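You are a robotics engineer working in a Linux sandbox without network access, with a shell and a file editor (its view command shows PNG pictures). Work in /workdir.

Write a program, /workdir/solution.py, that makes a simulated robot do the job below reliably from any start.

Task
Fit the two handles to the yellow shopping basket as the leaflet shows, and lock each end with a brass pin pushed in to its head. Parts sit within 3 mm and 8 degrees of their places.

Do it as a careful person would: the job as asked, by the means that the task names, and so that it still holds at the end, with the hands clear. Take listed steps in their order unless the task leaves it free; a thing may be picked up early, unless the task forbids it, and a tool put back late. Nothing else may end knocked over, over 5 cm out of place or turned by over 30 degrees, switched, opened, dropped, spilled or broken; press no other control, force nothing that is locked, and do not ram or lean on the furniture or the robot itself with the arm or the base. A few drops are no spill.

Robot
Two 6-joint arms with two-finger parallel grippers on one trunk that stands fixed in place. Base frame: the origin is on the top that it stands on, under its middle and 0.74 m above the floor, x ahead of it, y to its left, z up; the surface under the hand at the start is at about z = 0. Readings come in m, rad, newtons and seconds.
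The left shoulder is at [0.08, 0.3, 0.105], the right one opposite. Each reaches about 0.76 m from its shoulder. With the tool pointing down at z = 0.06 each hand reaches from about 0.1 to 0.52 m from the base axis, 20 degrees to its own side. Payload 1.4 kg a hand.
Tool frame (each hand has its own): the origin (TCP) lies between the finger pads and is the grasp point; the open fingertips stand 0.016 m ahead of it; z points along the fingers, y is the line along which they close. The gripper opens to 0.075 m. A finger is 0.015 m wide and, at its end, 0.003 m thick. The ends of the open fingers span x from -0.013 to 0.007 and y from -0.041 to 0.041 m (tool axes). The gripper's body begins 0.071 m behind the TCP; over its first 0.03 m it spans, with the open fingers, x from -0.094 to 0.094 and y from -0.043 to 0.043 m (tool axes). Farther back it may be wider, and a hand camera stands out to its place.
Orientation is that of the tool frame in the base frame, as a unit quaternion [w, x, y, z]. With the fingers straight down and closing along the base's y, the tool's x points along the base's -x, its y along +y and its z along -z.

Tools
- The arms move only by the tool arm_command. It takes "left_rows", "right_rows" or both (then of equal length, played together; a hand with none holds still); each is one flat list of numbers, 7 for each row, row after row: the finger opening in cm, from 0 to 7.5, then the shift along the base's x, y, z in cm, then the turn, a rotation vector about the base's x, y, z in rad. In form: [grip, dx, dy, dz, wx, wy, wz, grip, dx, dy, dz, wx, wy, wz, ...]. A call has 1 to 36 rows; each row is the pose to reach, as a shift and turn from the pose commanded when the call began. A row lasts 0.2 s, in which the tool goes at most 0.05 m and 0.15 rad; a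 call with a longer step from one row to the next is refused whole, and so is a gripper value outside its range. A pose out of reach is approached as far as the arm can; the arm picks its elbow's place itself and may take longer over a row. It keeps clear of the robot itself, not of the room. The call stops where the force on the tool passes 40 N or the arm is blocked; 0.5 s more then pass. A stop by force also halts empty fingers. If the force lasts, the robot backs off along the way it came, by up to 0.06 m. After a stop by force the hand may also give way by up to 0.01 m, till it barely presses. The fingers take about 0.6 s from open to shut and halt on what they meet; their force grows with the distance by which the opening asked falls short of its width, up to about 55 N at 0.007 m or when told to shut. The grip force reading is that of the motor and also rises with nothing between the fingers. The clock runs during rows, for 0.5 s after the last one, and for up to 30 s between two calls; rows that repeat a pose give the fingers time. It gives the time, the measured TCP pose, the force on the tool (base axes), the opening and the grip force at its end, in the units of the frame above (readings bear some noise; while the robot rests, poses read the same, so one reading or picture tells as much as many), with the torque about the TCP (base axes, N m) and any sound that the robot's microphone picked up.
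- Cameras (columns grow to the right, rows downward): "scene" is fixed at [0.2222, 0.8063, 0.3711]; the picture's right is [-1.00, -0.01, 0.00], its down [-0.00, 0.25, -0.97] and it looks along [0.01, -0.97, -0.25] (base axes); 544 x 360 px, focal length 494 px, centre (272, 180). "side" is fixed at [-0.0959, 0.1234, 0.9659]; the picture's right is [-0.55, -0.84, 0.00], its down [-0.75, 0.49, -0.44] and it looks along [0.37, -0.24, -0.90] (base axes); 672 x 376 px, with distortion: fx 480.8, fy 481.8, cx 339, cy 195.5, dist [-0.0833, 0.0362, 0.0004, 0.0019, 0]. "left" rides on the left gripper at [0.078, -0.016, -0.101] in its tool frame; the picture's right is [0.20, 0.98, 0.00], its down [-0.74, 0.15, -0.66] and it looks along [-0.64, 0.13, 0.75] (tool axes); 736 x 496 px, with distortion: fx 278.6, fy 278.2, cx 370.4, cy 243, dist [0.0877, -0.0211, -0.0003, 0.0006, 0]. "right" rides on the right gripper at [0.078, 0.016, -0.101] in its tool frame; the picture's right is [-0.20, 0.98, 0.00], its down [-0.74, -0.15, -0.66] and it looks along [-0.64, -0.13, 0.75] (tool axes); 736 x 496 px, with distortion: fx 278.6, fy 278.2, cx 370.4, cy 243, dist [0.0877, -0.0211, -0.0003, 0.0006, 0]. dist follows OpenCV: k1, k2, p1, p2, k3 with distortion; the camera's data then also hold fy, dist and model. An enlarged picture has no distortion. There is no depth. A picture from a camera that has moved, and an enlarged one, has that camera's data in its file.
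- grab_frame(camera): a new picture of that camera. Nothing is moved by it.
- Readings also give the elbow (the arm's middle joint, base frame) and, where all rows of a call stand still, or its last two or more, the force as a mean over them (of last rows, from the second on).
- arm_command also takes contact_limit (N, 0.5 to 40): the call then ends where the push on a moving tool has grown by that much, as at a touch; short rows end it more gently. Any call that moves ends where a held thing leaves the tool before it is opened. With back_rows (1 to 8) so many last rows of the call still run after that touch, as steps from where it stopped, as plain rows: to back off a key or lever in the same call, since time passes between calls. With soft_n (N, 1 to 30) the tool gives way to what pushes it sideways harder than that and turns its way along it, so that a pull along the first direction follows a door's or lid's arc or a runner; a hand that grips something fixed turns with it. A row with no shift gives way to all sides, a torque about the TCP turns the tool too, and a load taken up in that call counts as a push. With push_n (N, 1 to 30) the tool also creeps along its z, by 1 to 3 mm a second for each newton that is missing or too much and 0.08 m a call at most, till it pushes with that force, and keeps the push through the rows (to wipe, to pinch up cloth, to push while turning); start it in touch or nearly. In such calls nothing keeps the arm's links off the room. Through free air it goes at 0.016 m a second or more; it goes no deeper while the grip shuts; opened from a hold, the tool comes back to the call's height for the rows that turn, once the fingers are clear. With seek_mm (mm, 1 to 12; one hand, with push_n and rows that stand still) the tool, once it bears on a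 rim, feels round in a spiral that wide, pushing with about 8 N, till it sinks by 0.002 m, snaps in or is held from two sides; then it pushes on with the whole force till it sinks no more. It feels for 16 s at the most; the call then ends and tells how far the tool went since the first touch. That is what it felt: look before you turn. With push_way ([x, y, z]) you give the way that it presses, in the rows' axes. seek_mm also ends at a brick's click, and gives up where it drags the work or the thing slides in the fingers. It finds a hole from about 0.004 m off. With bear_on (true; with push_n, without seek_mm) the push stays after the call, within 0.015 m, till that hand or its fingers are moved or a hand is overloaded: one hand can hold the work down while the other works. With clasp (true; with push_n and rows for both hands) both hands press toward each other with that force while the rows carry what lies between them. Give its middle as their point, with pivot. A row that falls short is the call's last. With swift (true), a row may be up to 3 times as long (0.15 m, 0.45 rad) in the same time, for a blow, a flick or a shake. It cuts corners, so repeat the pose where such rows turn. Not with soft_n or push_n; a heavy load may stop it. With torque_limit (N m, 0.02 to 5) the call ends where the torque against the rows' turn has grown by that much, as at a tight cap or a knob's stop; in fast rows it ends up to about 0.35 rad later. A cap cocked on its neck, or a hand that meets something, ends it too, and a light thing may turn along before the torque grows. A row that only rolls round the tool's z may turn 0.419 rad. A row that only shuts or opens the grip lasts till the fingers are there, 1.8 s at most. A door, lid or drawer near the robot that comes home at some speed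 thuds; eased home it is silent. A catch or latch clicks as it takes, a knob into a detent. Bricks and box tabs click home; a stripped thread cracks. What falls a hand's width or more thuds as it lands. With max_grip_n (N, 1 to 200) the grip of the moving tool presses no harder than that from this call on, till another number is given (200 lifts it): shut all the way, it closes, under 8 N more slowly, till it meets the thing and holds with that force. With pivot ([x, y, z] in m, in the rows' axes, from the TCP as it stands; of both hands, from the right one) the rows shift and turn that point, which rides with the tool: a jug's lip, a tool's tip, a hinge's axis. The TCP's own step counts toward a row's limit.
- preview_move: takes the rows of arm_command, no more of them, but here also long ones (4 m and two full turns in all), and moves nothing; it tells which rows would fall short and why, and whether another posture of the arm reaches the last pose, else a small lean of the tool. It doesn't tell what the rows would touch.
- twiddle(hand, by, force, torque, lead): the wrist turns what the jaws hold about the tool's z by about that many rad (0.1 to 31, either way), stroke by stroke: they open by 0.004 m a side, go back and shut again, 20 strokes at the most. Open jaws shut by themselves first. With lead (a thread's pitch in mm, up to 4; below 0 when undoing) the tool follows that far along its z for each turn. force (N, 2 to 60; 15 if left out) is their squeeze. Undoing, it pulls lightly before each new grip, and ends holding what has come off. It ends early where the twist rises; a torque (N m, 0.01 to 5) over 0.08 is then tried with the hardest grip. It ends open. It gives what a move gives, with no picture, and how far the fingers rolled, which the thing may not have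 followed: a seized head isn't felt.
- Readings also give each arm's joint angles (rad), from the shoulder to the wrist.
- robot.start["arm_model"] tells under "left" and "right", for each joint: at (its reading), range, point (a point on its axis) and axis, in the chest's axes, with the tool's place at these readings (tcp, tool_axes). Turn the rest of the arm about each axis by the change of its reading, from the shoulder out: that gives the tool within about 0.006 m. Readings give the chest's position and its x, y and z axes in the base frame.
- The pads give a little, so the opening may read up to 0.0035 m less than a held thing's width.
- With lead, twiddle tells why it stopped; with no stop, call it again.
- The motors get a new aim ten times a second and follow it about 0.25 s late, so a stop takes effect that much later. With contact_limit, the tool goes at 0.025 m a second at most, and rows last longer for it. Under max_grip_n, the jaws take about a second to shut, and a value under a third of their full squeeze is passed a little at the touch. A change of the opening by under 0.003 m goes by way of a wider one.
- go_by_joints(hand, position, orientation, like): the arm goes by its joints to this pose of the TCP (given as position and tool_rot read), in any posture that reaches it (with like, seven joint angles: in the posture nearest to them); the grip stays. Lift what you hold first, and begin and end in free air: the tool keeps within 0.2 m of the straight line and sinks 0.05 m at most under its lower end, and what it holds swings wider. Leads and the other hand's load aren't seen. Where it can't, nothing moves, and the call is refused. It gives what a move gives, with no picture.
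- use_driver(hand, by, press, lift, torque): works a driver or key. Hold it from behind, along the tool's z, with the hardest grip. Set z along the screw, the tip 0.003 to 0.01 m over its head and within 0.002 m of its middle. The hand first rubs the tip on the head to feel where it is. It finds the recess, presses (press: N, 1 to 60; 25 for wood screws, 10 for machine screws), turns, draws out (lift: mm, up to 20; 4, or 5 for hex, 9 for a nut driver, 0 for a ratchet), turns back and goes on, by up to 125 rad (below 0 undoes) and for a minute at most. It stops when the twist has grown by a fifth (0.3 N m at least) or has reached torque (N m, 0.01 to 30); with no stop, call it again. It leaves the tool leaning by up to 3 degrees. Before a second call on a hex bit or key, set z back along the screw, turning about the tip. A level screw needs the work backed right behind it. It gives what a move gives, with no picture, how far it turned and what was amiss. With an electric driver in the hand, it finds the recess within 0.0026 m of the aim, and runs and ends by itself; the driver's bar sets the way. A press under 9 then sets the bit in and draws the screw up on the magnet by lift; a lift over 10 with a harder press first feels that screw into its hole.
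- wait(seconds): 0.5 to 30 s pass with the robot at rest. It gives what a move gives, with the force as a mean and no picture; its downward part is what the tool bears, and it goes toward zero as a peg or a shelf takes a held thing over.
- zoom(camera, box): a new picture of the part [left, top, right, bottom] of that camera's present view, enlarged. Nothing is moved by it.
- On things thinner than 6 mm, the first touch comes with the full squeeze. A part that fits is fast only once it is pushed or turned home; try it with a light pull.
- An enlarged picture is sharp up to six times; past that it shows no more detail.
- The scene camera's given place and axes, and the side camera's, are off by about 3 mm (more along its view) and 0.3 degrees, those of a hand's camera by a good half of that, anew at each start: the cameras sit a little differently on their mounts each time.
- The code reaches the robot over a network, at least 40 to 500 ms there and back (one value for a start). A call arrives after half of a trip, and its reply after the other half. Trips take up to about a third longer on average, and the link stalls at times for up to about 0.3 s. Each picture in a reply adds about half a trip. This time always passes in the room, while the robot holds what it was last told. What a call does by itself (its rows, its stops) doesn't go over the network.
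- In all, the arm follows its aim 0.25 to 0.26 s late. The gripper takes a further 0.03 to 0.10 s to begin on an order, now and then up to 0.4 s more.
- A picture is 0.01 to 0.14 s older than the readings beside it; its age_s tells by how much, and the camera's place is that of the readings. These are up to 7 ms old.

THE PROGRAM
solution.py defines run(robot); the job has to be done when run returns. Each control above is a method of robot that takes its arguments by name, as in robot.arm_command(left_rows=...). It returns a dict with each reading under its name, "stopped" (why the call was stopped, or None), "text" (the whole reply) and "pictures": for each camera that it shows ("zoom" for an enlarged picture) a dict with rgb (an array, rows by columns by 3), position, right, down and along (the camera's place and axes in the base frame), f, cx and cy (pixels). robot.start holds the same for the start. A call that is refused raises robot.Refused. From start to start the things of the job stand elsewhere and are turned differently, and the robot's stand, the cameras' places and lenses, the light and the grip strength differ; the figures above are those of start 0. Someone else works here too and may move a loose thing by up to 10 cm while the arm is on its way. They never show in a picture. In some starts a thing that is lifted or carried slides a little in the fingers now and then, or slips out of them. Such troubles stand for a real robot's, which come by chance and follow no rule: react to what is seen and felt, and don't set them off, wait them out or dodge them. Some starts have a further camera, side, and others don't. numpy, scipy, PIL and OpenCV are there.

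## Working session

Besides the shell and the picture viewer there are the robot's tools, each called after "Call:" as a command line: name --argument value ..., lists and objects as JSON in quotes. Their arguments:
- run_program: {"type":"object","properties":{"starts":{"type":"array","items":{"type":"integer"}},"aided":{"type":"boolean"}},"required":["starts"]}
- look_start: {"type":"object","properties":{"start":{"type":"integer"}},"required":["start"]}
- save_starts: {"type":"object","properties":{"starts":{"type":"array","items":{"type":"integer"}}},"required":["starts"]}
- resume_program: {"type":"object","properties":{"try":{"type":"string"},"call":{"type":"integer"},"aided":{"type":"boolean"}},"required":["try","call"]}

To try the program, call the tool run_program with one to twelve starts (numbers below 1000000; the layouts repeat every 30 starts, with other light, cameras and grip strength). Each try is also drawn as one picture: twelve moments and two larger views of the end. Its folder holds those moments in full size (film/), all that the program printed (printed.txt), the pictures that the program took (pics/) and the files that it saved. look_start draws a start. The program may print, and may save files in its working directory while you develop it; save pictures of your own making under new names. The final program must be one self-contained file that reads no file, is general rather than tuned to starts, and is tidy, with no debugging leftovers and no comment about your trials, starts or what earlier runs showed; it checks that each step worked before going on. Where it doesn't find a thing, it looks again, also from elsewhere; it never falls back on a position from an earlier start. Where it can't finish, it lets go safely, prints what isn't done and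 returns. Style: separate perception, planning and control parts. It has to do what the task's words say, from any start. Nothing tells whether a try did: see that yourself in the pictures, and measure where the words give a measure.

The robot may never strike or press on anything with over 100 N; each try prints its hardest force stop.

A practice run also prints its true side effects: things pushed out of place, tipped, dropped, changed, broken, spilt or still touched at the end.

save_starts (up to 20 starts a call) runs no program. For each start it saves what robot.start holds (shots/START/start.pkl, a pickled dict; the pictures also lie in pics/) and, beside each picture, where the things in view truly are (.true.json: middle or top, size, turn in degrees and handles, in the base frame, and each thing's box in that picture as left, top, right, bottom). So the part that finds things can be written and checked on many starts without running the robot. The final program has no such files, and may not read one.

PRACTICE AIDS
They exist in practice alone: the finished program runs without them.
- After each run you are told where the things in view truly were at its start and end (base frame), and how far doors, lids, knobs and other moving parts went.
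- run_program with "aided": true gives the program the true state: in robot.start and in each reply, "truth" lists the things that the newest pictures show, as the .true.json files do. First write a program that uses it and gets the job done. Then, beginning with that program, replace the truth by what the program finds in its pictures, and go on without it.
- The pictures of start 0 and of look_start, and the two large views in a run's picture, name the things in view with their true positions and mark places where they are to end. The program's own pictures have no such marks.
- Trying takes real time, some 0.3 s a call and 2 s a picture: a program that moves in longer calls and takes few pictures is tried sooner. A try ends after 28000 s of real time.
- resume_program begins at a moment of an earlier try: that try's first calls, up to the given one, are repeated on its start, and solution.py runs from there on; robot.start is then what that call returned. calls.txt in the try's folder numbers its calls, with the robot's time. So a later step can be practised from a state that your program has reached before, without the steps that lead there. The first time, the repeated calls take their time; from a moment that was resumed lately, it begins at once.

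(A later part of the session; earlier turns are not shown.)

```bash
cd /workdir; cat > summ.py <<'E'
import json,pickle,glob
for s in range(30):
    try: t=json.load(open(f'shots/{s}/pics/000_scene.true.json'))['things']
    except: continue
    d=pickle.load(open(f'shots/{s}/start.pkl','rb'))
    print('==',s,list(d['pictures']),d['left_position'],d['right_position'], d.get('chest position'))
    for x in t:
        if any(k in x['name'] for k in ('basket','pin','holder')):
            print('   ',x['name'],x['centre'],x['size'],x['yaw'],x['tilt'])
    print('    others:',sorted(set(x['name'] for x in t if not any(k in x['name'] for k in ('basket','pin','holder')))))
E
python3 summ.py; python3 -c "
import pickle
d=pickle.load(open('shots/0/start.pkl','rb'))
for k,v in d.items():
    if k!='pictures': print(k,':',v)
for k,v in d['pictures'].items(): print(k,{a:(b if a!='rgb' else b.shape) for a,b in v.items()})
"
```

```text
== 0 ['scene', 'right', 'left', 'side'] [0.3977, 0.2968, 0.1055] [0.3981, -0.2971, 0.1268] [-0.0002, -0.0001, 0.1051]
    shopping basket [0.208, -0.104, 0.055] [0.179, 0.214, 0.11] -78.0 0
    basket handle [0.216, 0.07, 0.065] [0.007, 0.114, 0.119] -69.0 0
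    brass pin [0.333, 0.098, 0.006] [0.011, 0.011, 0.031] 71.0 90
    brass pin [0.373, -0.026, 0.006] [0.011, 0.011, 0.031] -106.0 90
    basket handle [0.309, -0.286, 0.065] [0.007, 0.114, 0.119] -83.0 0
    brass pin [0.187, -0.28, 0.006] [0.011, 0.011, 0.031] 163.0 90
    brass pin [0.365, -0.089, 0.006] [0.011, 0.011, 0.031] 143.0 90
    handle holder [0.312, -0.31, 0.012] [0.09, 0.144, 0.024] -83.0 0
    others: ['brass spacer', 'cover plate', 'roller', 'strap guide', 'wing nut']
== 1 ['scene', 'right', 'left', 'side'] [0.3961, 0.2969, 0.1156] [0.3965, -0.2973, 0.1229] [-0.0, -0.0001, 0.1051]
    shopping basket [0.372, 0.046, 0.055] [0.179, 0.214, 0.11] -92.0 0
    basket handle [0.275, 0.198, 0.065] [0.007, 0.114, 0.119] -95.0 0
    brass pin [0.155, 0.083, 0.006] [0.011, 0.011, 0.031] 69.0 90
    brass pin [0.167, 0.196, 0.006] [0.011, 0.011, 0.031] -95.0 90
    basket handle [0.254, -0.106, 0.065] [0.007, 0.114, 0.119] -87.0 0
    brass pin [0.214, 0.029, 0.006] [0.011, 0.011, 0.031] 148.0 90
    brass pin [0.369, -0.145, 0.006] [0.011, 0.011, 0.031] 77.0 90
    handle holder [0.278, 0.223, 0.012] [0.09, 0.144, 0.024] -95.0 0
    handle holder [0.255, -0.131, 0.012] [0.09, 0.144, 0.024] -87.0 0
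    others: ['brass spacer', 'leaflet', 'roller', 'strap guide', 'wing nut']
== 2 ['scene', 'right', 'left', 'side'] [0.3981, 0.2971, 0.1242] [0.3979, -0.2971, 0.1207] [0.0001, 0.0001, 0.105]
    shopping basket [0.329, 0.065, 0.055] [0.179, 0.214, 0.11] -104.0 0
    basket handle [0.257, 0.22, 0.065] [0.007, 0.114, 0.119] -85.0 0
    brass pin [0.417, 0.309, 0.006] [0.011, 0.011, 0.031] -153.0 90
    brass pin [0.368, 0.259, 0.006] [0.011, 0.011, 0.031] 44.0 90
    basket handle [0.257, -0.085, 0.065] [0.007, 0.114, 0.119] -90.0 0
    brass pin [0.087, -0.093, 0.006] [0.011, 0.011, 0.031] 95.0 90
    brass pin [0.362, -0.157, 0.006] [0.011, 0.011, 0.031] -74.0 90
    handle holder [0.255, 0.245, 0.012] [0.09, 0.144, 0.024] -85.0 0
    handle holder [0.257, -0.11, 0.012] [0.09, 0.144, 0.024] -90.0 0
    others: ['brass spacer', 'leaflet', 'roller', 'strap guide', 'wing nut']
== 3 ['scene', 'right', 'left', 'side'] [0.3978, 0.2962, 0.1112] [0.3986, -0.2973, 0.1196] [-0.0, 0.0, 0.1051]
    shopping basket [0.294, 0.01, 0.055] [0.179, 0.214, 0.11] -91.0 0
    basket handle [0.223, 0.222, 0.065] [0.007, 0.114, 0.119] -93.0 0
    brass pin [0.162, -0.002, 0.006] [0.011, 0.011, 0.031] -169.0 90
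    basket handle [0.325, -0.198, 0.065] [0.007, 0.114, 0.119] -103.0 0
    brass pin [0.065, -0.164, 0.006] [0.011, 0.011, 0.031] 54.0 90
    brass pin [0.318, -0.125, 0.006] [0.011, 0.011, 0.031] -160.0 90
    handle holder [0.32, -0.223, 0.012] [0.09, 0.144, 0.024] -103.0 0
    handle holder [0.225, 0.247, 0.012] [0.09, 0.144, 0.024] -93.0 0
    others: ['brass spacer', 'leaflet', 'roller', 'strap guide', 'wing nut']
== 4 ['scene', 'right', 'left', 'side'] [0.3979, 0.2968, 0.1133] [0.398, -0.2971, 0.1205] [-0.0, -0.0002, 0.1051]
    shopping basket [0.29, 0.06, 0.055] [0.179, 0.214, 0.11] -90.0 0
    basket handle [0.232, 0.252, 0.065] [0.007, 0.114, 0.119] -105.0 0
    brass pin [0.179, 0.183, 0.006] [0.011, 0.011, 0.031] 66.0 90
    brass pin [0.356, 0.186, 0.006] [0.011, 0.011, 0.031] -8.0 90
    basket handle [0.191, -0.13, 0.065] [0.007, 0.114, 0.119] -96.0 0
    brass pin [0.1, 0.061, 0.006] [0.011, 0.011, 0.031] 173.0 90
    brass pin [0.328, -0.09, 0.006] [0.011, 0.011, 0.031] 86.0 90
    handle holder [0.238, 0.276, 0.012] [0.09, 0.144, 0.024] -105.0 0
    others: ['brass spacer', 'leaflet', 'roller', 'strap guide', 'wing nut']
== 5 ['scene', 'right', 'left', 'side'] [0.3987, 0.2971, 0.1147] [0.396, -0.297, 0.122] [-0.0001, 0.0001, 0.105]
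    shopping basket [0.28, 0.047, 0.055] [0.179, 0.214, 0.11] -91.0 0
    basket handle [0.389, 0.271, 0.065] [0.007, 0.114, 0.119] -65.0 0
    brass pin [0.165, 0.214, 0.006] [0.011, 0.011, 0.031] -149.0 90
    brass pin [0.284, 0.174, 0.006] [0.011, 0.011, 0.031] -81.0 90
    basket handle [0.253, -0.091, 0.065] [0.007, 0.114, 0.119] -86.0 0
    brass pin [0.11, -0.143, 0.006] [0.011, 0.011, 0.031] 73.0 90
    brass pin [0.404, -0.136, 0.006] [0.011, 0.011, 0.031] 37.0 90
    handle holder [0.378, 0.294, 0.012] [0.09, 0.144, 0.024] -65.0 0
    handle holder [0.254, -0.116, 0.012] [0.09, 0.144, 0.024] -86.0 0
    others: ['brass spacer', 'leaflet', 'roller', 'strap guide', 'wing nut']
== 6 ['scene', 'right', 'left'] [0.3969, 0.2967, 0.1142] [0.3977, -0.2972, 0.1215] [0.0001, -0.0001, 0.105]
    shopping basket [0.29, 0.01, 0.055] [0.179, 0.214, 0.11] -90.0 0
    basket handle [0.268, 0.2, 0.065] [0.007, 0.114, 0.119] -102.0 0
    brass pin [0.197, 0.119, 0.006] [0.011, 0.011, 0.031] -87.0 90
    brass pin [0.389, 0.116, 0.006] [0.011, 0.011, 0.031] 97.0 90
    basket handle [0.235, -0.171, 0.065] [0.007, 0.114, 0.119] -106.0 0
    brass pin [0.095, 0.016, 0.006] [0.011, 0.011, 0.031] 46.0 90
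    brass pin [0.354, -0.111, 0.006] [0.011, 0.011, 0.031] -80.0 90
    handle holder [0.273, 0.224, 0.012] [0.09, 0.144, 0.024] -102.0 0
    handle holder [0.228, -0.195, 0.012] [0.09, 0.144, 0.024] -106.0 0
    others: ['cover plate', 'leaflet', 'plate rest', 'roller', 'strap guide', 'wing nut']
== 7 ['scene', 'right', 'left', 'side'] [0.3979, 0.2969, 0.1083] [0.3973, -0.2969, 0.1209] [-0.0, 0.0, 0.105]
    shopping basket [0.332, -0.052, 0.055] [0.179, 0.214, 0.11] 84.0 0
    basket handle [0.216, 0.095, 0.065] [0.007, 0.114, 0.119] -87.0 0
    brass pin [0.043, 0.146, 0.006] [0.011, 0.011, 0.031] -19.0 90
    brass pin [0.384, 0.179, 0.006] [0.011, 0.011, 0.031] -118.0 90
    basket handle [0.26, -0.215, 0.065] [0.007, 0.114, 0.119] -90.0 0
    brass pin [0.247, -0.364, 0.006] [0.011, 0.011, 0.031] 139.0 90
    brass pin [0.484, -0.251, 0.006] [0.011, 0.011, 0.031] 55.0 90
    handle holder [0.26, -0.24, 0.012] [0.09, 0.144, 0.024] -90.0 0
    handle holder [0.215, 0.12, 0.012] [0.09, 0.144, 0.024] -87.0 0
    others: ['brass spacer', 'roller', 'strap guide', 'wing nut']
== 8 ['scene', 'right', 'left', 'side'] [0.3968, 0.2967, 0.1129] [0.3982, -0.2971, 0.1197] [-0.0001, 0.0002, 0.1052]
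    shopping basket [0.267, 0.088, 0.055] [0.179, 0.214, 0.11] -92.0 0
    basket handle [0.226, 0.291, 0.065] [0.007, 0.114, 0.119] -85.0 0
    brass pin [0.149, 0.216, 0.006] [0.011, 0.011, 0.031] -119.0 90
    brass pin [0.26, 0.224, 0.006] [0.011, 0.011, 0.031] -3.0 90
    basket handle [0.14, -0.067, 0.065] [0.007, 0.114, 0.119] -82.0 0
    brass pin [0.407, -0.071, 0.006] [0.011, 0.011, 0.031] 12.0 90
    handle holder [0.224, 0.316, 0.012] [0.09, 0.144, 0.024] -85.0 0
    handle holder [0.144, -0.092, 0.012] [0.09, 0.144, 0.024] -82.0 0
    others: ['brass spacer', 'leaflet', 'roller', 'strap guide', 'wing nut']
== 9 ['scene', 'right', 'left', 'side'] [0.3975, 0.2972, 0.1236] [0.3061, -0.2973, 0.1258] [-0.0002, -0.0, 0.1052]
    shopping basket [0.326, -0.049, 0.055] [0.179, 0.214, 0.11] 73.0 0
    basket handle [0.3, 0.175, 0.065] [0.007, 0.114, 0.119] -91.0 0
    brass pin [0.158, 0.151, 0.006] [0.011, 0.011, 0.031] -139.0 90
    brass pin [0.378, 0.108, 0.006] [0.011, 0.011, 0.031] -99.0 90
    basket handle [0.368, -0.256, 0.065] [0.007, 0.114, 0.119] -114.0 0
    brass pin [0.31, -0.189, 0.006] [0.011, 0.011, 0.031] -103.0 90
    handle holder [0.358, -0.278, 0.012] [0.09, 0.144, 0.024] -114.0 0
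    handle holder [0.3, 0.2, 0.012] [0.09, 0.144, 0.024] -91.0 0
    others: ['brass spacer', 'cover plate', 'roller', 'strap guide', 'wing nut']
== 10 ['scene', 'right', 'left', 'side'] [0.3982, 0.2969, 0.1273] [0.3984, -0.298, 0.1281] [-0.0, 0.0001, 0.105]
    shopping basket [0.197, -0.026, 0.055] [0.179, 0.214, 0.11] 4.0 0
    basket handle [0.26, 0.135, 0.065] [0.007, 0.114, 0.119] -90.0 0
    brass pin [0.361, 0.285, 0.006] [0.011, 0.011, 0.031] 13.0 90
    basket handle [0.236, -0.25, 0.065] [0.007, 0.114, 0.119] -87.0 0
    brass pin [0.199, -0.186, 0.006] [0.011, 0.011, 0.031] 89.0 90
    brass pin [0.302, -0.335, 0.005] [0.011, 0.011, 0.031] 98.0 90
    handle holder [0.238, -0.275, 0.012] [0.09, 0.144, 0.024] -87.0 0
    handle holder [0.26, 0.16, 0.012] [0.09, 0.144, 0.024] -90.0 0
    others: ['brass spacer', 'cover plate', 'roller', 'strap guide', 'wing nut']
== 11 ['scene', 'right', 'left', 'side'] [0.3977, 0.297, 0.1134] [0.398, -0.2974, 0.1206] [-0.0, -0.0001, 0.1049]
    shopping basket [0.223, -0.03, 0.055] [0.179, 0.214, 0.11] -116.0 0
    basket handle [0.26, 0.135, 0.065] [0.007, 0.114, 0.119] -90.0 0
    brass pin [0.143, 0.204, 0.006] [0.011, 0.011, 0.031] -120.0 90
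    brass pin [0.456, 0.138, 0.006] [0.011, 0.011, 0.031] 45.0 90
    basket handle [0.23, -0.204, 0.065] [0.007, 0.114, 0.119] -84.0 0
    brass pin [0.355, -0.215, 0.006] [0.011, 0.011, 0.031] -119.0 90
    brass pin [0.336, -0.342, 0.006] [0.011, 0.011, 0.031] 121.0 90
    handle holder [0.233, -0.229, 0.012] [0.09, 0.144, 0.024] -84.0 0
    handle holder [0.26, 0.16, 0.012] [0.09, 0.144, 0.024] -90.0 0
    others: ['brass spacer', 'leaflet', 'roller', 'strap guide', 'wing nut']
== 12 ['scene', 'right', 'left', 'side'] [0.396, 0.297, 0.1135] [0.3975, -0.2969, 0.1209] [0.0, -0.0001, 0.105]
    shopping basket [0.272, -0.024, 0.055] [0.179, 0.214, 0.11] -83.0 0
    basket handle [0.353, 0.168, 0.065] [0.007, 0.114, 0.119] -96.0 0
    brass pin [0.104, 0.002, 0.006] [0.011, 0.011, 0.031] -180.0 90
    brass pin [0.374, 0.142, 0.022] [0.011, 0.011, 0.031] 174.0 4
    basket handle [0.263, -0.223, 0.065] [0.007, 0.114, 0.119] -93.0 0
    brass pin [0.321, -0.16, 0.006] [0.011, 0.011, 0.031] -134.0 90
    brass pin [0.245, -0.34, 0.006] [0.011, 0.011, 0.031] 48.0 90
    handle holder [0.356, 0.192, 0.012] [0.09, 0.144, 0.024] -96.0 0
    handle holder [0.261, -0.248, 0.012] [0.09, 0.144, 0.024] -93.0 0
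    others: ['cover plate', 'leaflet', 'plate rest', 'roller', 'strap guide', 'wing nut']
== 13 ['scene', 'right', 'left', 'side'] [0.3952, 0.297, 0.1135] [0.3977, -0.2969, 0.1199] [-0.0, -0.0, 0.105]
    shopping basket [0.325, -0.06, 0.055] [0.179, 0.214, 0.11] -60.0 0
    basket handle [0.26, 0.135, 0.065] [0.007, 0.114, 0.119] -90.0 0
    brass pin [0.312, 0.231, 0.006] [0.011, 0.011, 0.031] 69.0 90
    brass pin [0.352, 0.15, 0.006] [0.011, 0.011, 0.031] -160.0 90
    basket handle [0.233, -0.248, 0.065] [0.007, 0.114, 0.119] -74.0 0
    brass pin [0.143, -0.115, 0.006] [0.011, 0.011, 0.031] -45.0 90
    brass pin [0.439, -0.265, 0.006] [0.011, 0.011, 0.031] 50.0 90
    handle holder [0.24, -0.272, 0.012] [0.09, 0.144, 0.024] -74.0 0
    handle holder [0.26, 0.16, 0.012] [0.09, 0.144, 0.024] -90.0 0
    others: ['brass spacer', 'roller', 'strap guide', 'wing nut']
== 14 ['scene', 'right', 'left', 'side'] [0.398, 0.297, 0.1134] [0.3977, -0.2971, 0.1205] [0.0, 0.0, 0.1051]
    shopping basket [0.173, -0.023, 0.055] [0.179, 0.214, 0.11] 178.0 0
    basket handle [0.209, 0.164, 0.065] [0.007, 0.114, 0.119] -96.0 0
    brass pin [0.329, 0.26, 0.006] [0.011, 0.011, 0.031] -38.0 90
    brass pin [0.355, 0.138, 0.006] [0.011, 0.011, 0.031] -37.0 90
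    basket handle [0.227, -0.205, 0.065] [0.007, 0.114, 0.119] -106.0 0
    brass pin [0.139, -0.188, 0.005] [0.011, 0.011, 0.031] 166.0 90
    brass pin [0.366, -0.111, 0.006] [0.011, 0.011, 0.031] -17.0 90
    handle holder [0.22, -0.229, 0.012] [0.09, 0.144, 0.024] -106.0 0
    handle holder [0.211, 0.189, 0.012] [0.09, 0.144, 0.024] -96.0 0
    others: ['brass spacer', 'roller', 'strap guide', 'wing nut']
== 15 ['scene', 'right', 'left', 'side'] [0.3981, 0.2965, 0.1144] [0.3971, -0.2969, 0.1212] [-0.0, 0.0002, 0.1052]
    shopping basket [0.356, -0.139, 0.055] [0.179, 0.214, 0.11] -46.0 0
    basket handle [0.239, 0.047, 0.065] [0.007, 0.114, 0.119] -91.0 0
    brass pin [0.102, 0.054, 0.006] [0.011, 0.011, 0.031] 84.0 90
    brass pin [0.386, 0.048, 0.006] [0.011, 0.011, 0.031] 149.0 90
    basket handle [0.241, -0.324, 0.065] [0.007, 0.114, 0.119] -97.0 0
    brass pin [0.314, -0.485, 0.006] [0.011, 0.011, 0.031] -4.0 90
    brass pin [0.444, -0.386, 0.006] [0.011, 0.011, 0.031] 97.0 90
    handle holder [0.238, -0.349, 0.012] [0.09, 0.144, 0.024] -97.0 0
    others: ['brass spacer', 'cover plate', 'plate rest', 'roller', 'strap guide', 'wing nut']
== 16 ['scene', 'right', 'left', 'side'] [0.397, 0.297, 0.1143] [0.3976, -0.2972, 0.1209] [0.0001, 0.0, 0.1051]
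    shopping basket [0.206, -0.044, 0.055] [0.179, 0.214, 0.11] -83.0 0
    basket handle [0.165, 0.112, 0.065] [0.007, 0.114, 0.119] -87.0 0
    brass pin [0.284, 0.212, 0.006] [0.011, 0.011, 0.031] -15.0 90
    brass pin [0.281, 0.117, 0.006] [0.011, 0.011, 0.031] -133.0 90
    basket handle [0.188, -0.21, 0.065] [0.007, 0.114, 0.119] -91.0 0
    brass pin [0.204, -0.33, 0.006] [0.011, 0.011, 0.031] 75.0 90
    brass pin [0.339, -0.282, 0.006] [0.011, 0.011, 0.031] -93.0 90
    handle holder [0.188, -0.235, 0.012] [0.09, 0.144, 0.024] -91.0 0
    others: ['brass spacer', 'cover plate', 'leaflet', 'plate rest', 'roller', 'strap guide', 'wing nut']
== 17 ['scene', 'right', 'left', 'side'] [0.3951, 0.2966, 0.1138] [0.3983, -0.2975, 0.1205] [-0.0001, 0.0001, 0.1049]
    shopping basket [0.21, -0.066, 0.055] [0.179, 0.214, 0.11] 88.0 0
    basket handle [0.202, 0.1, 0.065] [0.007, 0.114, 0.119] -83.0 0
    brass pin [0.151, 0.225, 0.006] [0.011, 0.011, 0.031] 83.0 90
    brass pin [0.36, -0.063, 0.006] [0.011, 0.011, 0.031] 58.0 90
    basket handle [0.26, -0.215, 0.065] [0.007, 0.114, 0.119] -90.0 0
    brass pin [0.254, -0.34, 0.006] [0.011, 0.011, 0.031] -49.0 90
    brass pin [0.372, -0.191, 0.006] [0.011, 0.011, 0.031] -21.0 90
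    handle holder [0.26, -0.24, 0.012] [0.09, 0.144, 0.024] -90.0 0
    others: ['brass spacer', 'leaflet', 'roller', 'strap guide', 'wing nut']
== 18 ['scene', 'right', 'left', 'side'] [0.3985, 0.297, 0.1032] [0.3984, -0.2966, 0.1203] [0.0001, -0.0001, 0.105]
    shopping basket [0.285, 0.009, 0.055] [0.179, 0.214, 0.11] -93.0 0
    basket handle [0.228, 0.159, 0.065] [0.007, 0.114, 0.119] -87.0 0
    brass pin [0.067, 0.159, 0.006] [0.011, 0.011, 0.031] 116.0 90
    brass pin [0.11, 0.22, 0.006] [0.011, 0.011, 0.031] -23.0 90
    basket handle [0.226, -0.194, 0.065] [0.007, 0.114, 0.119] -107.0 0
    brass pin [0.085, -0.015, 0.006] [0.011, 0.011, 0.031] 124.0 90
    brass pin [0.346, -0.229, 0.006] [0.011, 0.011, 0.031] -157.0 90
    handle holder [0.219, -0.218, 0.012] [0.09, 0.144, 0.024] -107.0 0
    handle holder [0.227, 0.184, 0.012] [0.09, 0.144, 0.024] -87.0 0
    others: ['brass spacer', 'cover plate', 'leaflet', 'roller', 'strap guide', 'wing nut']
== 19 ['scene', 'right', 'left', 'side'] [0.3978, 0.2973, 0.1167] [0.397, -0.297, 0.1238] [-0.0002, -0.0001, 0.105]
    shopping basket [0.255, 0.007, 0.055] [0.179, 0.214, 0.11] -61.0 0
    basket handle [0.26, 0.185, 0.065] [0.007, 0.114, 0.119] -90.0 0
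    brass pin [0.058, 0.139, 0.006] [0.011, 0.011, 0.031] -148.0 90
    brass pin [0.392, 0.19, 0.006] [0.011, 0.011, 0.031] -14.0 90
    basket handle [0.26, -0.165, 0.065] [0.007, 0.114, 0.119] -90.0 0
    brass pin [0.105, -0.156, 0.006] [0.011, 0.011, 0.031] -42.0 90
    brass pin [0.436, -0.233, 0.006] [0.011, 0.011, 0.031] 85.0 90
    handle holder [0.26, 0.21, 0.012] [0.09, 0.144, 0.024] -90.0 0
    handle holder [0.26, -0.19, 0.012] [0.09, 0.144, 0.024] -90.0 0
    others: ['brass spacer', 'roller', 'strap guide', 'wing nut']
== 20 ['scene', 'right', 'left', 'side'] [0.3967, 0.297, 0.1238] [0.3993, -0.2974, 0.1273] [0.0002, -0.0001, 0.1049]
    shopping basket [0.273, 0.016, 0.055] [0.179, 0.214, 0.11] 88.0 0
    basket handle [0.324, 0.153, 0.065] [0.007, 0.114, 0.119] -88.0 0
    brass pin [0.19, 0.223, 0.006] [0.011, 0.011, 0.031] 41.0 90
    brass pin [0.374, 0.314, 0.006] [0.011, 0.011, 0.031] -119.0 90
    basket handle [0.26, -0.115, 0.065] [0.007, 0.114, 0.119] -90.0 0
    brass pin [0.081, -0.158, 0.006] [0.011, 0.011, 0.031] 71.0 90
    brass pin [0.297, -0.247, 0.006] [0.011, 0.011, 0.031] 106.0 90
    handle holder [0.323, 0.178, 0.012] [0.09, 0.144, 0.024] -88.0 0
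    handle holder [0.26, -0.14, 0.012] [0.09, 0.144, 0.024] -90.0 0
    others: ['brass spacer', 'leaflet', 'roller', 'strap guide', 'wing nut']
== 21 ['scene', 'right', 'left', 'side'] [0.3971, 0.2969, 0.1145] [0.3986, -0.2973, 0.1193] [0.0001, 0.0, 0.105]
    shopping basket [0.217, 0.015, 0.055] [0.179, 0.214, 0.11] 110.0 0
    basket handle [0.267, 0.2, 0.065] [0.007, 0.114, 0.119] -85.0 0
    brass pin [0.142, 0.227, 0.006] [0.011, 0.011, 0.031] 50.0 90
    brass pin [0.46, 0.202, 0.006] [0.011, 0.011, 0.031] -175.0 90
    basket handle [0.304, -0.181, 0.065] [0.007, 0.114, 0.119] -93.0 0
    brass pin [0.186, -0.204, 0.006] [0.011, 0.011, 0.031] 20.0 90
    brass pin [0.332, -0.262, 0.005] [0.011, 0.011, 0.031] 86.0 90
    handle holder [0.303, -0.206, 0.012] [0.09, 0.144, 0.024] -93.0 0
    handle holder [0.264, 0.225, 0.012] [0.09, 0.144, 0.024] -85.0 0
    others: ['brass spacer', 'leaflet', 'roller', 'strap guide', 'wing nut']
== 22 ['scene', 'right', 'left', 'side'] [0.3952, 0.2974, 0.1186] [0.3062, -0.2973, 0.1252] [-0.0001, 0.0001, 0.1051]
    shopping basket [0.359, -0.049, 0.055] [0.179, 0.214, 0.11] -10.0 0
    basket handle [0.26, 0.135, 0.065] [0.007, 0.114, 0.119] -90.0 0
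    brass pin [0.144, 0.208, 0.006] [0.011, 0.011, 0.031] -135.0 90
    brass pin [0.189, 0.002, 0.006] [0.011, 0.011, 0.031] 68.0 90
    basket handle [0.329, -0.216, 0.065] [0.007, 0.114, 0.119] -87.0 0
    brass pin [0.154, -0.08, 0.005] [0.011, 0.011, 0.031] 148.0 90
    brass pin [0.345, -0.381, 0.006] [0.011, 0.011, 0.031] 139.0 90
    handle holder [0.331, -0.241, 0.012] [0.09, 0.144, 0.024] -87.0 0
    handle holder [0.26, 0.16, 0.012] [0.09, 0.144, 0.024] -90.0 0
    others: ['brass spacer', 'roller', 'strap guide', 'wing nut']
== 23 ['scene', 'right', 'left', 'side'] [0.3985, 0.2972, 0.1155] [0.3957, -0.2969, 0.1232] [-0.0003, -0.0001, 0.1051]
    shopping basket [0.255, -0.07, 0.055] [0.179, 0.214, 0.11] 2.0 0
    basket handle [0.26, 0.135, 0.065] [0.007, 0.114, 0.119] -90.0 0
    brass pin [0.128, 0.073, 0.006] [0.011, 0.011, 0.031] -115.0 90
    brass pin [0.198, 0.214, 0.006] [0.011, 0.011, 0.031] -91.0 90
    basket handle [0.239, -0.228, 0.065] [0.007, 0.114, 0.119] -91.0 0
    handle holder [0.239, -0.253, 0.012] [0.09, 0.144, 0.024] -91.0 0
    handle holder [0.26, 0.16, 0.012] [0.09, 0.144, 0.024] -90.0 0
    others: ['brass spacer', 'cover plate', 'leaflet', 'roller', 'strap guide', 'wing nut']
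== 24 ['scene', 'right', 'left', 'side'] [0.3958, 0.2968, 0.1051] [0.3983, -0.2966, 0.1315] [-0.0, 0.0001, 0.1051]
    shopping basket [0.18, -0.07, 0.055] [0.179, 0.214, 0.11] 5.0 0
    basket handle [0.319, 0.087, 0.065] [0.007, 0.114, 0.119] -87.0 0
    brass pin [0.08, 0.14, 0.006] [0.011, 0.011, 0.031] 3.0 90
    brass pin [0.175, 0.104, 0.006] [0.011, 0.011, 0.031] 168.0 90
    basket handle [0.239, -0.279, 0.065] [0.007, 0.114, 0.119] -67.0 0
    brass pin [0.324, -0.447, 0.006] [0.011, 0.011, 0.031] 93.0 90
    brass pin [0.4, -0.218, 0.006] [0.011, 0.011, 0.031] 40.0 90
    handle holder [0.248, -0.302, 0.012] [0.09, 0.144, 0.024] -67.0 0
    handle holder [0.318, 0.111, 0.012] [0.09, 0.144, 0.024] -87.0 0
    others: ['brass spacer', 'roller', 'strap guide', 'wing nut']
== 25 ['scene', 'right', 'left', 'side'] [0.3989, 0.2968, 0.1183] [0.3976, -0.2967, 0.1212] [0.0, 0.0, 0.105]
    shopping basket [0.265, -0.054, 0.055] [0.179, 0.214, 0.11] 176.0 0
    basket handle [0.28, 0.153, 0.065] [0.007, 0.114, 0.119] -88.0 0
    brass pin [0.082, 0.108, 0.006] [0.011, 0.011, 0.031] -101.0 90
    brass pin [0.346, 0.096, 0.006] [0.011, 0.011, 0.031] -152.0 90
    basket handle [0.234, -0.209, 0.065] [0.007, 0.114, 0.119] -93.0 0
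    brass pin [0.318, -0.322, 0.006] [0.011, 0.011, 0.031] -83.0 90
    brass pin [0.363, -0.229, 0.006] [0.011, 0.011, 0.031] -109.0 90
    handle holder [0.279, 0.178, 0.012] [0.09, 0.144, 0.024] -88.0 0
    handle holder [0.233, -0.234, 0.012] [0.09, 0.144, 0.024] -93.0 0
    others: ['brass spacer', 'leaflet', 'roller', 'strap guide', 'wing nut']
== 26 ['scene', 'right', 'left', 'side'] [0.3975, 0.2974, 0.114] [0.3973, -0.2973, 0.121] [-0.0001, 0.0001, 0.105]
    shopping basket [0.189, -0.062, 0.055] [0.179, 0.214, 0.11] 179.0 0
    basket handle [0.25, 0.142, 0.065] [0.007, 0.114, 0.119] -89.0 0
    brass pin [0.341, 0.075, 0.006] [0.011, 0.011, 0.031] 96.0 90
    brass pin [0.415, 0.242, 0.006] [0.011, 0.011, 0.031] -178.0 90
    basket handle [0.26, -0.215, 0.065] [0.007, 0.114, 0.119] -90.0 0
    brass pin [0.193, -0.296, 0.005] [0.011, 0.011, 0.031] -99.0 90
    brass pin [0.218, -0.35, 0.006] [0.011, 0.011, 0.031] -8.0 90
    handle holder [0.26, -0.24, 0.012] [0.09, 0.144, 0.024] -90.0 0
    handle holder [0.25, 0.167, 0.012] [0.09, 0.144, 0.024] -89.0 0
    others: ['brass spacer', 'roller', 'strap guide', 'wing nut']
== 27 ['scene', 'right', 'left', 'side'] [0.3965, 0.2976, 0.1425] [0.3978, -0.2973, 0.121] [0.0001, -0.0, 0.105]
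    shopping basket [0.271, -0.025, 0.055] [0.179, 0.214, 0.11] 171.0 0
    basket handle [0.213, 0.138, 0.065] [0.007, 0.114, 0.119] -84.0 0
    brass pin [0.3, 0.288, 0.006] [0.011, 0.011, 0.031] -146.0 90
    brass pin [0.327, 0.167, 0.006] [0.011, 0.011, 0.031] -31.0 90
    basket handle [0.203, -0.206, 0.065] [0.007, 0.114, 0.119] -92.0 0
    brass pin [0.127, -0.008, 0.006] [0.011, 0.011, 0.031] -80.0 90
    brass pin [0.37, -0.208, 0.006] [0.011, 0.011, 0.031] -93.0 90
    handle holder [0.202, -0.231, 0.012] [0.09, 0.144, 0.024] -92.0 0
    handle holder [0.211, 0.163, 0.012] [0.09, 0.144, 0.024] -84.0 0
    others: ['brass spacer', 'leaflet', 'roller', 'strap guide', 'wing nut']
== 28 ['scene', 'right', 'left', 'side'] [0.3974, 0.297, 0.1138] [0.1868, -0.6279, 0.1201] [0.0001, 0.0001, 0.105]
    shopping basket [0.233, -0.101, 0.055] [0.179, 0.214, 0.11] -5.0 0
    basket handle [0.293, 0.072, 0.065] [0.007, 0.114, 0.119] -92.0 0
    brass pin [0.179, 0.083, 0.006] [0.011, 0.011, 0.031] 155.0 90
    brass pin [0.396, -0.006, 0.006] [0.011, 0.011, 0.031] -18.0 90
    basket handle [0.218, -0.341, 0.065] [0.007, 0.114, 0.119] -84.0 0
    brass pin [0.237, -0.27, 0.006] [0.011, 0.011, 0.031] -34.0 90
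    brass pin [0.331, -0.464, 0.006] [0.011, 0.011, 0.031] 170.0 90
    others: ['brass spacer', 'cover plate', 'plate rest', 'roller', 'straightener base', 'strap guide', 'wing nut']
== 29 ['scene', 'right', 'left', 'side'] [0.3959, 0.2971, 0.1106] [0.3986, -0.297, 0.1193] [-0.0001, -0.0002, 0.1051]
    shopping basket [0.287, 0.138, 0.055] [0.179, 0.214, 0.11] 92.0 0
    basket handle [0.217, 0.306, 0.065] [0.007, 0.114, 0.119] -97.0 0
    brass pin [0.187, -0.011, 0.006] [0.011, 0.011, 0.031] -60.0 90
    brass pin [0.39, 0.273, 0.006] [0.011, 0.011, 0.031] -72.0 90
    basket handle [0.21, -0.065, 0.065] [0.007, 0.114, 0.119] -90.0 0
    brass pin [0.095, -0.018, 0.006] [0.011, 0.011, 0.031] 99.0 90
    brass pin [0.34, 0.011, 0.006] [0.011, 0.011, 0.031] -42.0 90
    handle holder [0.221, 0.331, 0.012] [0.09, 0.144, 0.024] -97.0 0
    handle holder [0.21, -0.09, 0.012] [0.09, 0.144, 0.024] -90.0 0
    others: ['brass spacer', 'cover plate', 'leaflet', 'roller', 'strap guide', 'wing nut']
stopped : None
text : time: 0.0
left_position: [0.3977, 0.2968, 0.1055]
left_tool_rot: [-0.01, 0.001, 1.0, -0.003]
left_contact_force: [-0.2, -0.2, -0.2]
left_ft_torque: [0.0, 0.02, 0.0]
left_finger_gap: 0.075
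left_grip_force: 0.1
left_joint angles: [0.007, 0.447, 0.0, 1.356, 1.358, 1.566, 0.005]
left_elbow: [0.1962, 0.2989, 0.3457]
right_position: [0.3981, -0.2971, 0.1268]
right_tool_rot: [-0.002, -0.001, 1.0, 0.002]
right_contact_force: [-0.3, -0.4, 0.4]
right_ft_torque: [0.04, 0.01, 0.02]
right_finger_gap: 0.075
right_grip_force: 0.0
right_joint angles: [0.007, 0.436, 0.0, 1.285, 1.424, 1.567, 0.005]
right_elbow: [0.1916, -0.3019, 0.3443]
chest position: [-0.0002, -0.0001, 0.1051]
chest axes: [[1.0, 0.0, 0.0], [0.0, 1.0, 0.0], [0.0, 0.0, 1.0]]
time : 0.0
left_position : [0.3977, 0.2968, 0.1055]
left_tool_rot : [-0.01, 0.001, 1.0, -0.003]
left_contact_force : [-0.2, -0.2, -0.2]
left_ft_torque : [0.0, 0.02, 0.0]
left_finger_gap : 0.075
left_grip_force : 0.1
left_joint angles : [0.007, 0.447, 0.0, 1.356, 1.358, 1.566, 0.005]
left_elbow : [0.1962, 0.2989, 0.3457]
right_position : [0.3981, -0.2971, 0.1268]
right_tool_rot : [-0.002, -0.001, 1.0, 0.002]
right_contact_force : [-0.3, -0.4, 0.4]
right_ft_torque : [0.04, 0.01, 0.02]
right_finger_gap : 0.075
right_grip_force : 0.0
right_joint angles : [0.007, 0.436, 0.0, 1.285, 1.424, 1.567, 0.005]
right_elbow : [0.1916, -0.3019, 0.3443]
chest position : [-0.0002, -0.0001, 0.1051]
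chest axes : [[1.0, 0.0, 0.0], [0.0, 1.0, 0.0], [0.0, 0.0, 1.0]]
arm_model : {'left': {'at': [0.00646, 0.44715, 0.0, 1.35682, 1.35752, 1.56626, 0.00471], 'range': [[-2.58309, 3.01942], [-1.53589, 2.05949], [0.0, 0.0], [0.03491, 3.05433], [-1.53589, 1.53589], [0.03491, 3.10669], [-2.05949, 2.05949]], 'point': [[0.06, 0.3, -0.0409], [0.08, 0.2998, 0.0], [0.08, 0.2998, 0.0], [0.1941, 0.2991, 0.2381], [0.4464, 0.2975, 0.2398], [0.4844, 0.2972, 0.1651], [0.4442, 0.2973, 0.1306]], 'axis': [[0.0, 0.0, -1.0], [0.0065, 1.0, 0.0], [0.0, 0.0, 0.0], [0.0065, 1.0, 0.0], [0.0065, 1.0, 0.0], [0.9998, -0.0065, -0.0199], [0.0199, 0.0044, 0.9998]], 'slides': [False, False, False, False, False, False, False], 'tcp': [0.3976, 0.2968, 0.0005], 'tool_axes': [[-0.9998, 0.0019, 0.0199], [0.0018, 1.0, -0.0044], [-0.0199, -0.0044, -0.9998]]}, 'right': {'at': [0.00663, 0.43703, 0.0, 1.28386, 1.42367, 1.56765, 0.00506], 'range': [[-2.58309, 3.01942], [-1.53589, 2.05949], [0.0, 0.0], [0.03491, 3.05433], [-1.53589, 1.53589], [0.03491, 3.10669], [-2.05949, 2.05949]], 'point': [[0.06, -0.3, -0.0409], [0.08, -0.2998, 0.0], [0.08, -0.2998, 0.0], [0.1917, -0.2991, 0.2392], [0.4429, -0.2974, 0.2619], [0.4822, -0.2972, 0.1878], [0.4426, -0.2973, 0.1526]], 'axis': [[0.0, 0.0, 1.0], [-0.0067, 1.0, 0.0], [0.0, 0.0, 0.0], [-0.0067, 1.0, 0.0], [-0.0067, 1.0, 0.0], [-1.0, -0.0067, 0.003], [-0.003, 0.0031, -1.0]], 'slides': [False, False, False, False, False, False, False], 'tcp': [0.3982, -0.297, 0.0218], 'tool_axes': [[-1.0, -0.0017, 0.003], [-0.0016, 1.0, 0.0031], [-0.003, 0.0031, -1.0]]}}
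scene {'position': array([0.2222, 0.8063, 0.3711]), 'right': array([-1.    , -0.0079,  0.    ]), 'down': array([-0.002 ,  0.2483, -0.9687]), 'along': array([ 0.0076, -0.9686, -0.2484]), 'f': 494.5, 'cx': 272.0, 'cy': 180.0, 'age_s': 0.056, 'rgb': (360, 544, 3)}
right {'position': array([ 0.3197, -0.282 ,  0.2279]), 'right': array([0.2012, 0.9795, 0.0036]), 'down': array([ 0.7402, -0.1544,  0.6544]), 'along': array([ 0.6415, -0.129 , -0.7561]), 'f': 278.6, 'cx': 370.4, 'cy': 243.0, 'fy': 278.2, 'dist': array([ 0.0877, -0.0211, -0.0003,  0.0006,  0.    ]), 'model': 'radial', 'age_s': 0.036, 'rgb': (496, 736, 3)}
left {'position': array([0.322 , 0.2815, 0.2077]), 'right': array([-2.011e-01,  9.796e-01,  5.000e-04]), 'down': array([0.7513, 0.1539, 0.6418]), 'along': array([ 0.6285,  0.1294, -0.7669]), 'f': 278.6, 'cx': 370.4, 'cy': 243.0, 'fy': 278.2, 'dist': array([ 0.0877, -0.0211, -0.0003,  0.0006,  0.    ]), 'model': 'radial', 'age_s': 0.022, 'rgb': (496, 736, 3)}
side {'position': array([-0.0959,  0.1234,  0.9659]), 'right': array([-0.5462, -0.8376,  0.    ]), 'down': array([-0.7536,  0.4914, -0.4366]), 'along': array([ 0.3657, -0.2385, -0.8997]), 'f': 480.8, 'cx': 339.0, 'cy': 195.5, 'fy': 481.8, 'dist': array([-0.0833,  0.0362,  0.0004,  0.0019,  0.    ]), 'model': 'radial', 'age_s': 0.072, 'rgb': (376, 672, 3)}
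```

```bash
cd /workdir; mkdir -p tmp; cat > mont.py <<'E'
import pickle,sys,numpy as np,cv2
cam=sys.argv[1]; ss=[int(a) for a in sys.argv[3:]]
ims=[]
for s in ss:
    d=pickle.load(open(f'shots/{s}/start.pkl','rb'))
    if cam not in d['pictures']: continue
    p=d['pictures'][cam]
    im=p['rgb'][:,:,::-1].copy()
    print(s,im.shape,p['position'],p['along'],p['f'])
    c=np.zeros((400,680,3),np.uint8)
    k=min(400/im.shape[0],680/im.shape[1]); im=cv2.resize(im,None,fx=k,fy=k)
    c[:im.shape[0],:im.shape[1]]=im[:400,:680]
    cv2.putText(c,str(s),(5,25),0,1,(0,0,255),2)
    ims.append(c)
while len(ims)%3: ims.append(np.zeros_like(ims[0]))
cv2.imwrite(sys.argv[2],np.vstack([np.hstack(ims[i:i+3]) for i in range(0,len(ims),3)]))
E
python3 mont.py side tmp/m1.png 0 1 2 3 4 5 7 8 9; python3 mont.py scene tmp/m2.png 0 1 2 3 4 5 6 7 8
```

```text
0 (376, 672, 3) [-0.0959  0.1234  0.9659] [ 0.3657 -0.2385 -0.8997] 480.8
1 (376, 672, 3) [-0.217   0.5282  0.8194] [ 0.5245 -0.4939 -0.6935] 480.8
2 (376, 672, 3) [-0.1727  0.9504  0.8269] [ 0.3617 -0.7464 -0.5586] 480.8
3 (376, 672, 3) [-0.1179  1.0503  1.3475] [ 0.2074 -0.6652 -0.7173] 480.8
4 (376, 672, 3) [-0.0037  0.0662  1.0098] [ 0.1982 -0.024  -0.9799] 445.3
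5 (376, 672, 3) [-0.0231  0.0219  0.9867] [ 0.2451 -0.0047 -0.9695] 388.5
7 (376, 672, 3) [-0.2988  0.376   0.8659] [ 0.5061 -0.4066 -0.7606] 381.5
8 (376, 672, 3) [-0.3721  1.0209  1.3959] [ 0.3555 -0.5732 -0.7383] 480.8
9 (376, 672, 3) [-0.4468  1.0806  1.1827] [ 0.4383 -0.6617 -0.6083] 480.8
0 (360, 544, 3) [0.2222 0.8063 0.3711] [ 0.0076 -0.9686 -0.2484] 494.5
1 (360, 544, 3) [-0.0892 -0.0137  0.6346] [ 0.5637 -0.1096 -0.8187] 233.9
2 (360, 544, 3) [-0.0898  0.0081  0.633 ] [ 0.5508  0.0632 -0.8323] 203.6
3 (360, 544, 3) [-0.507  -0.4082  0.3418] [ 0.8376  0.4991 -0.2222] 488.9
4 (360, 544, 3) [0.5221 1.074  0.5482] [-0.3332 -0.8794 -0.3401] 494.5
5 (360, 544, 3) [0.4019 1.0838 0.5871] [-0.2342 -0.8995 -0.3688] 494.5
6 (360, 544, 3) [0.0329 0.0284 1.0377] [ 0.1726  0.0074 -0.985 ] 396.1
7 (360, 544, 3) [-0.4734  0.963   0.6184] [ 0.5344 -0.7643 -0.3609] 494.5
8 (360, 544, 3) [0.3022 0.8758 0.4568] [-0.1338 -0.9091 -0.3945] 494.5
```

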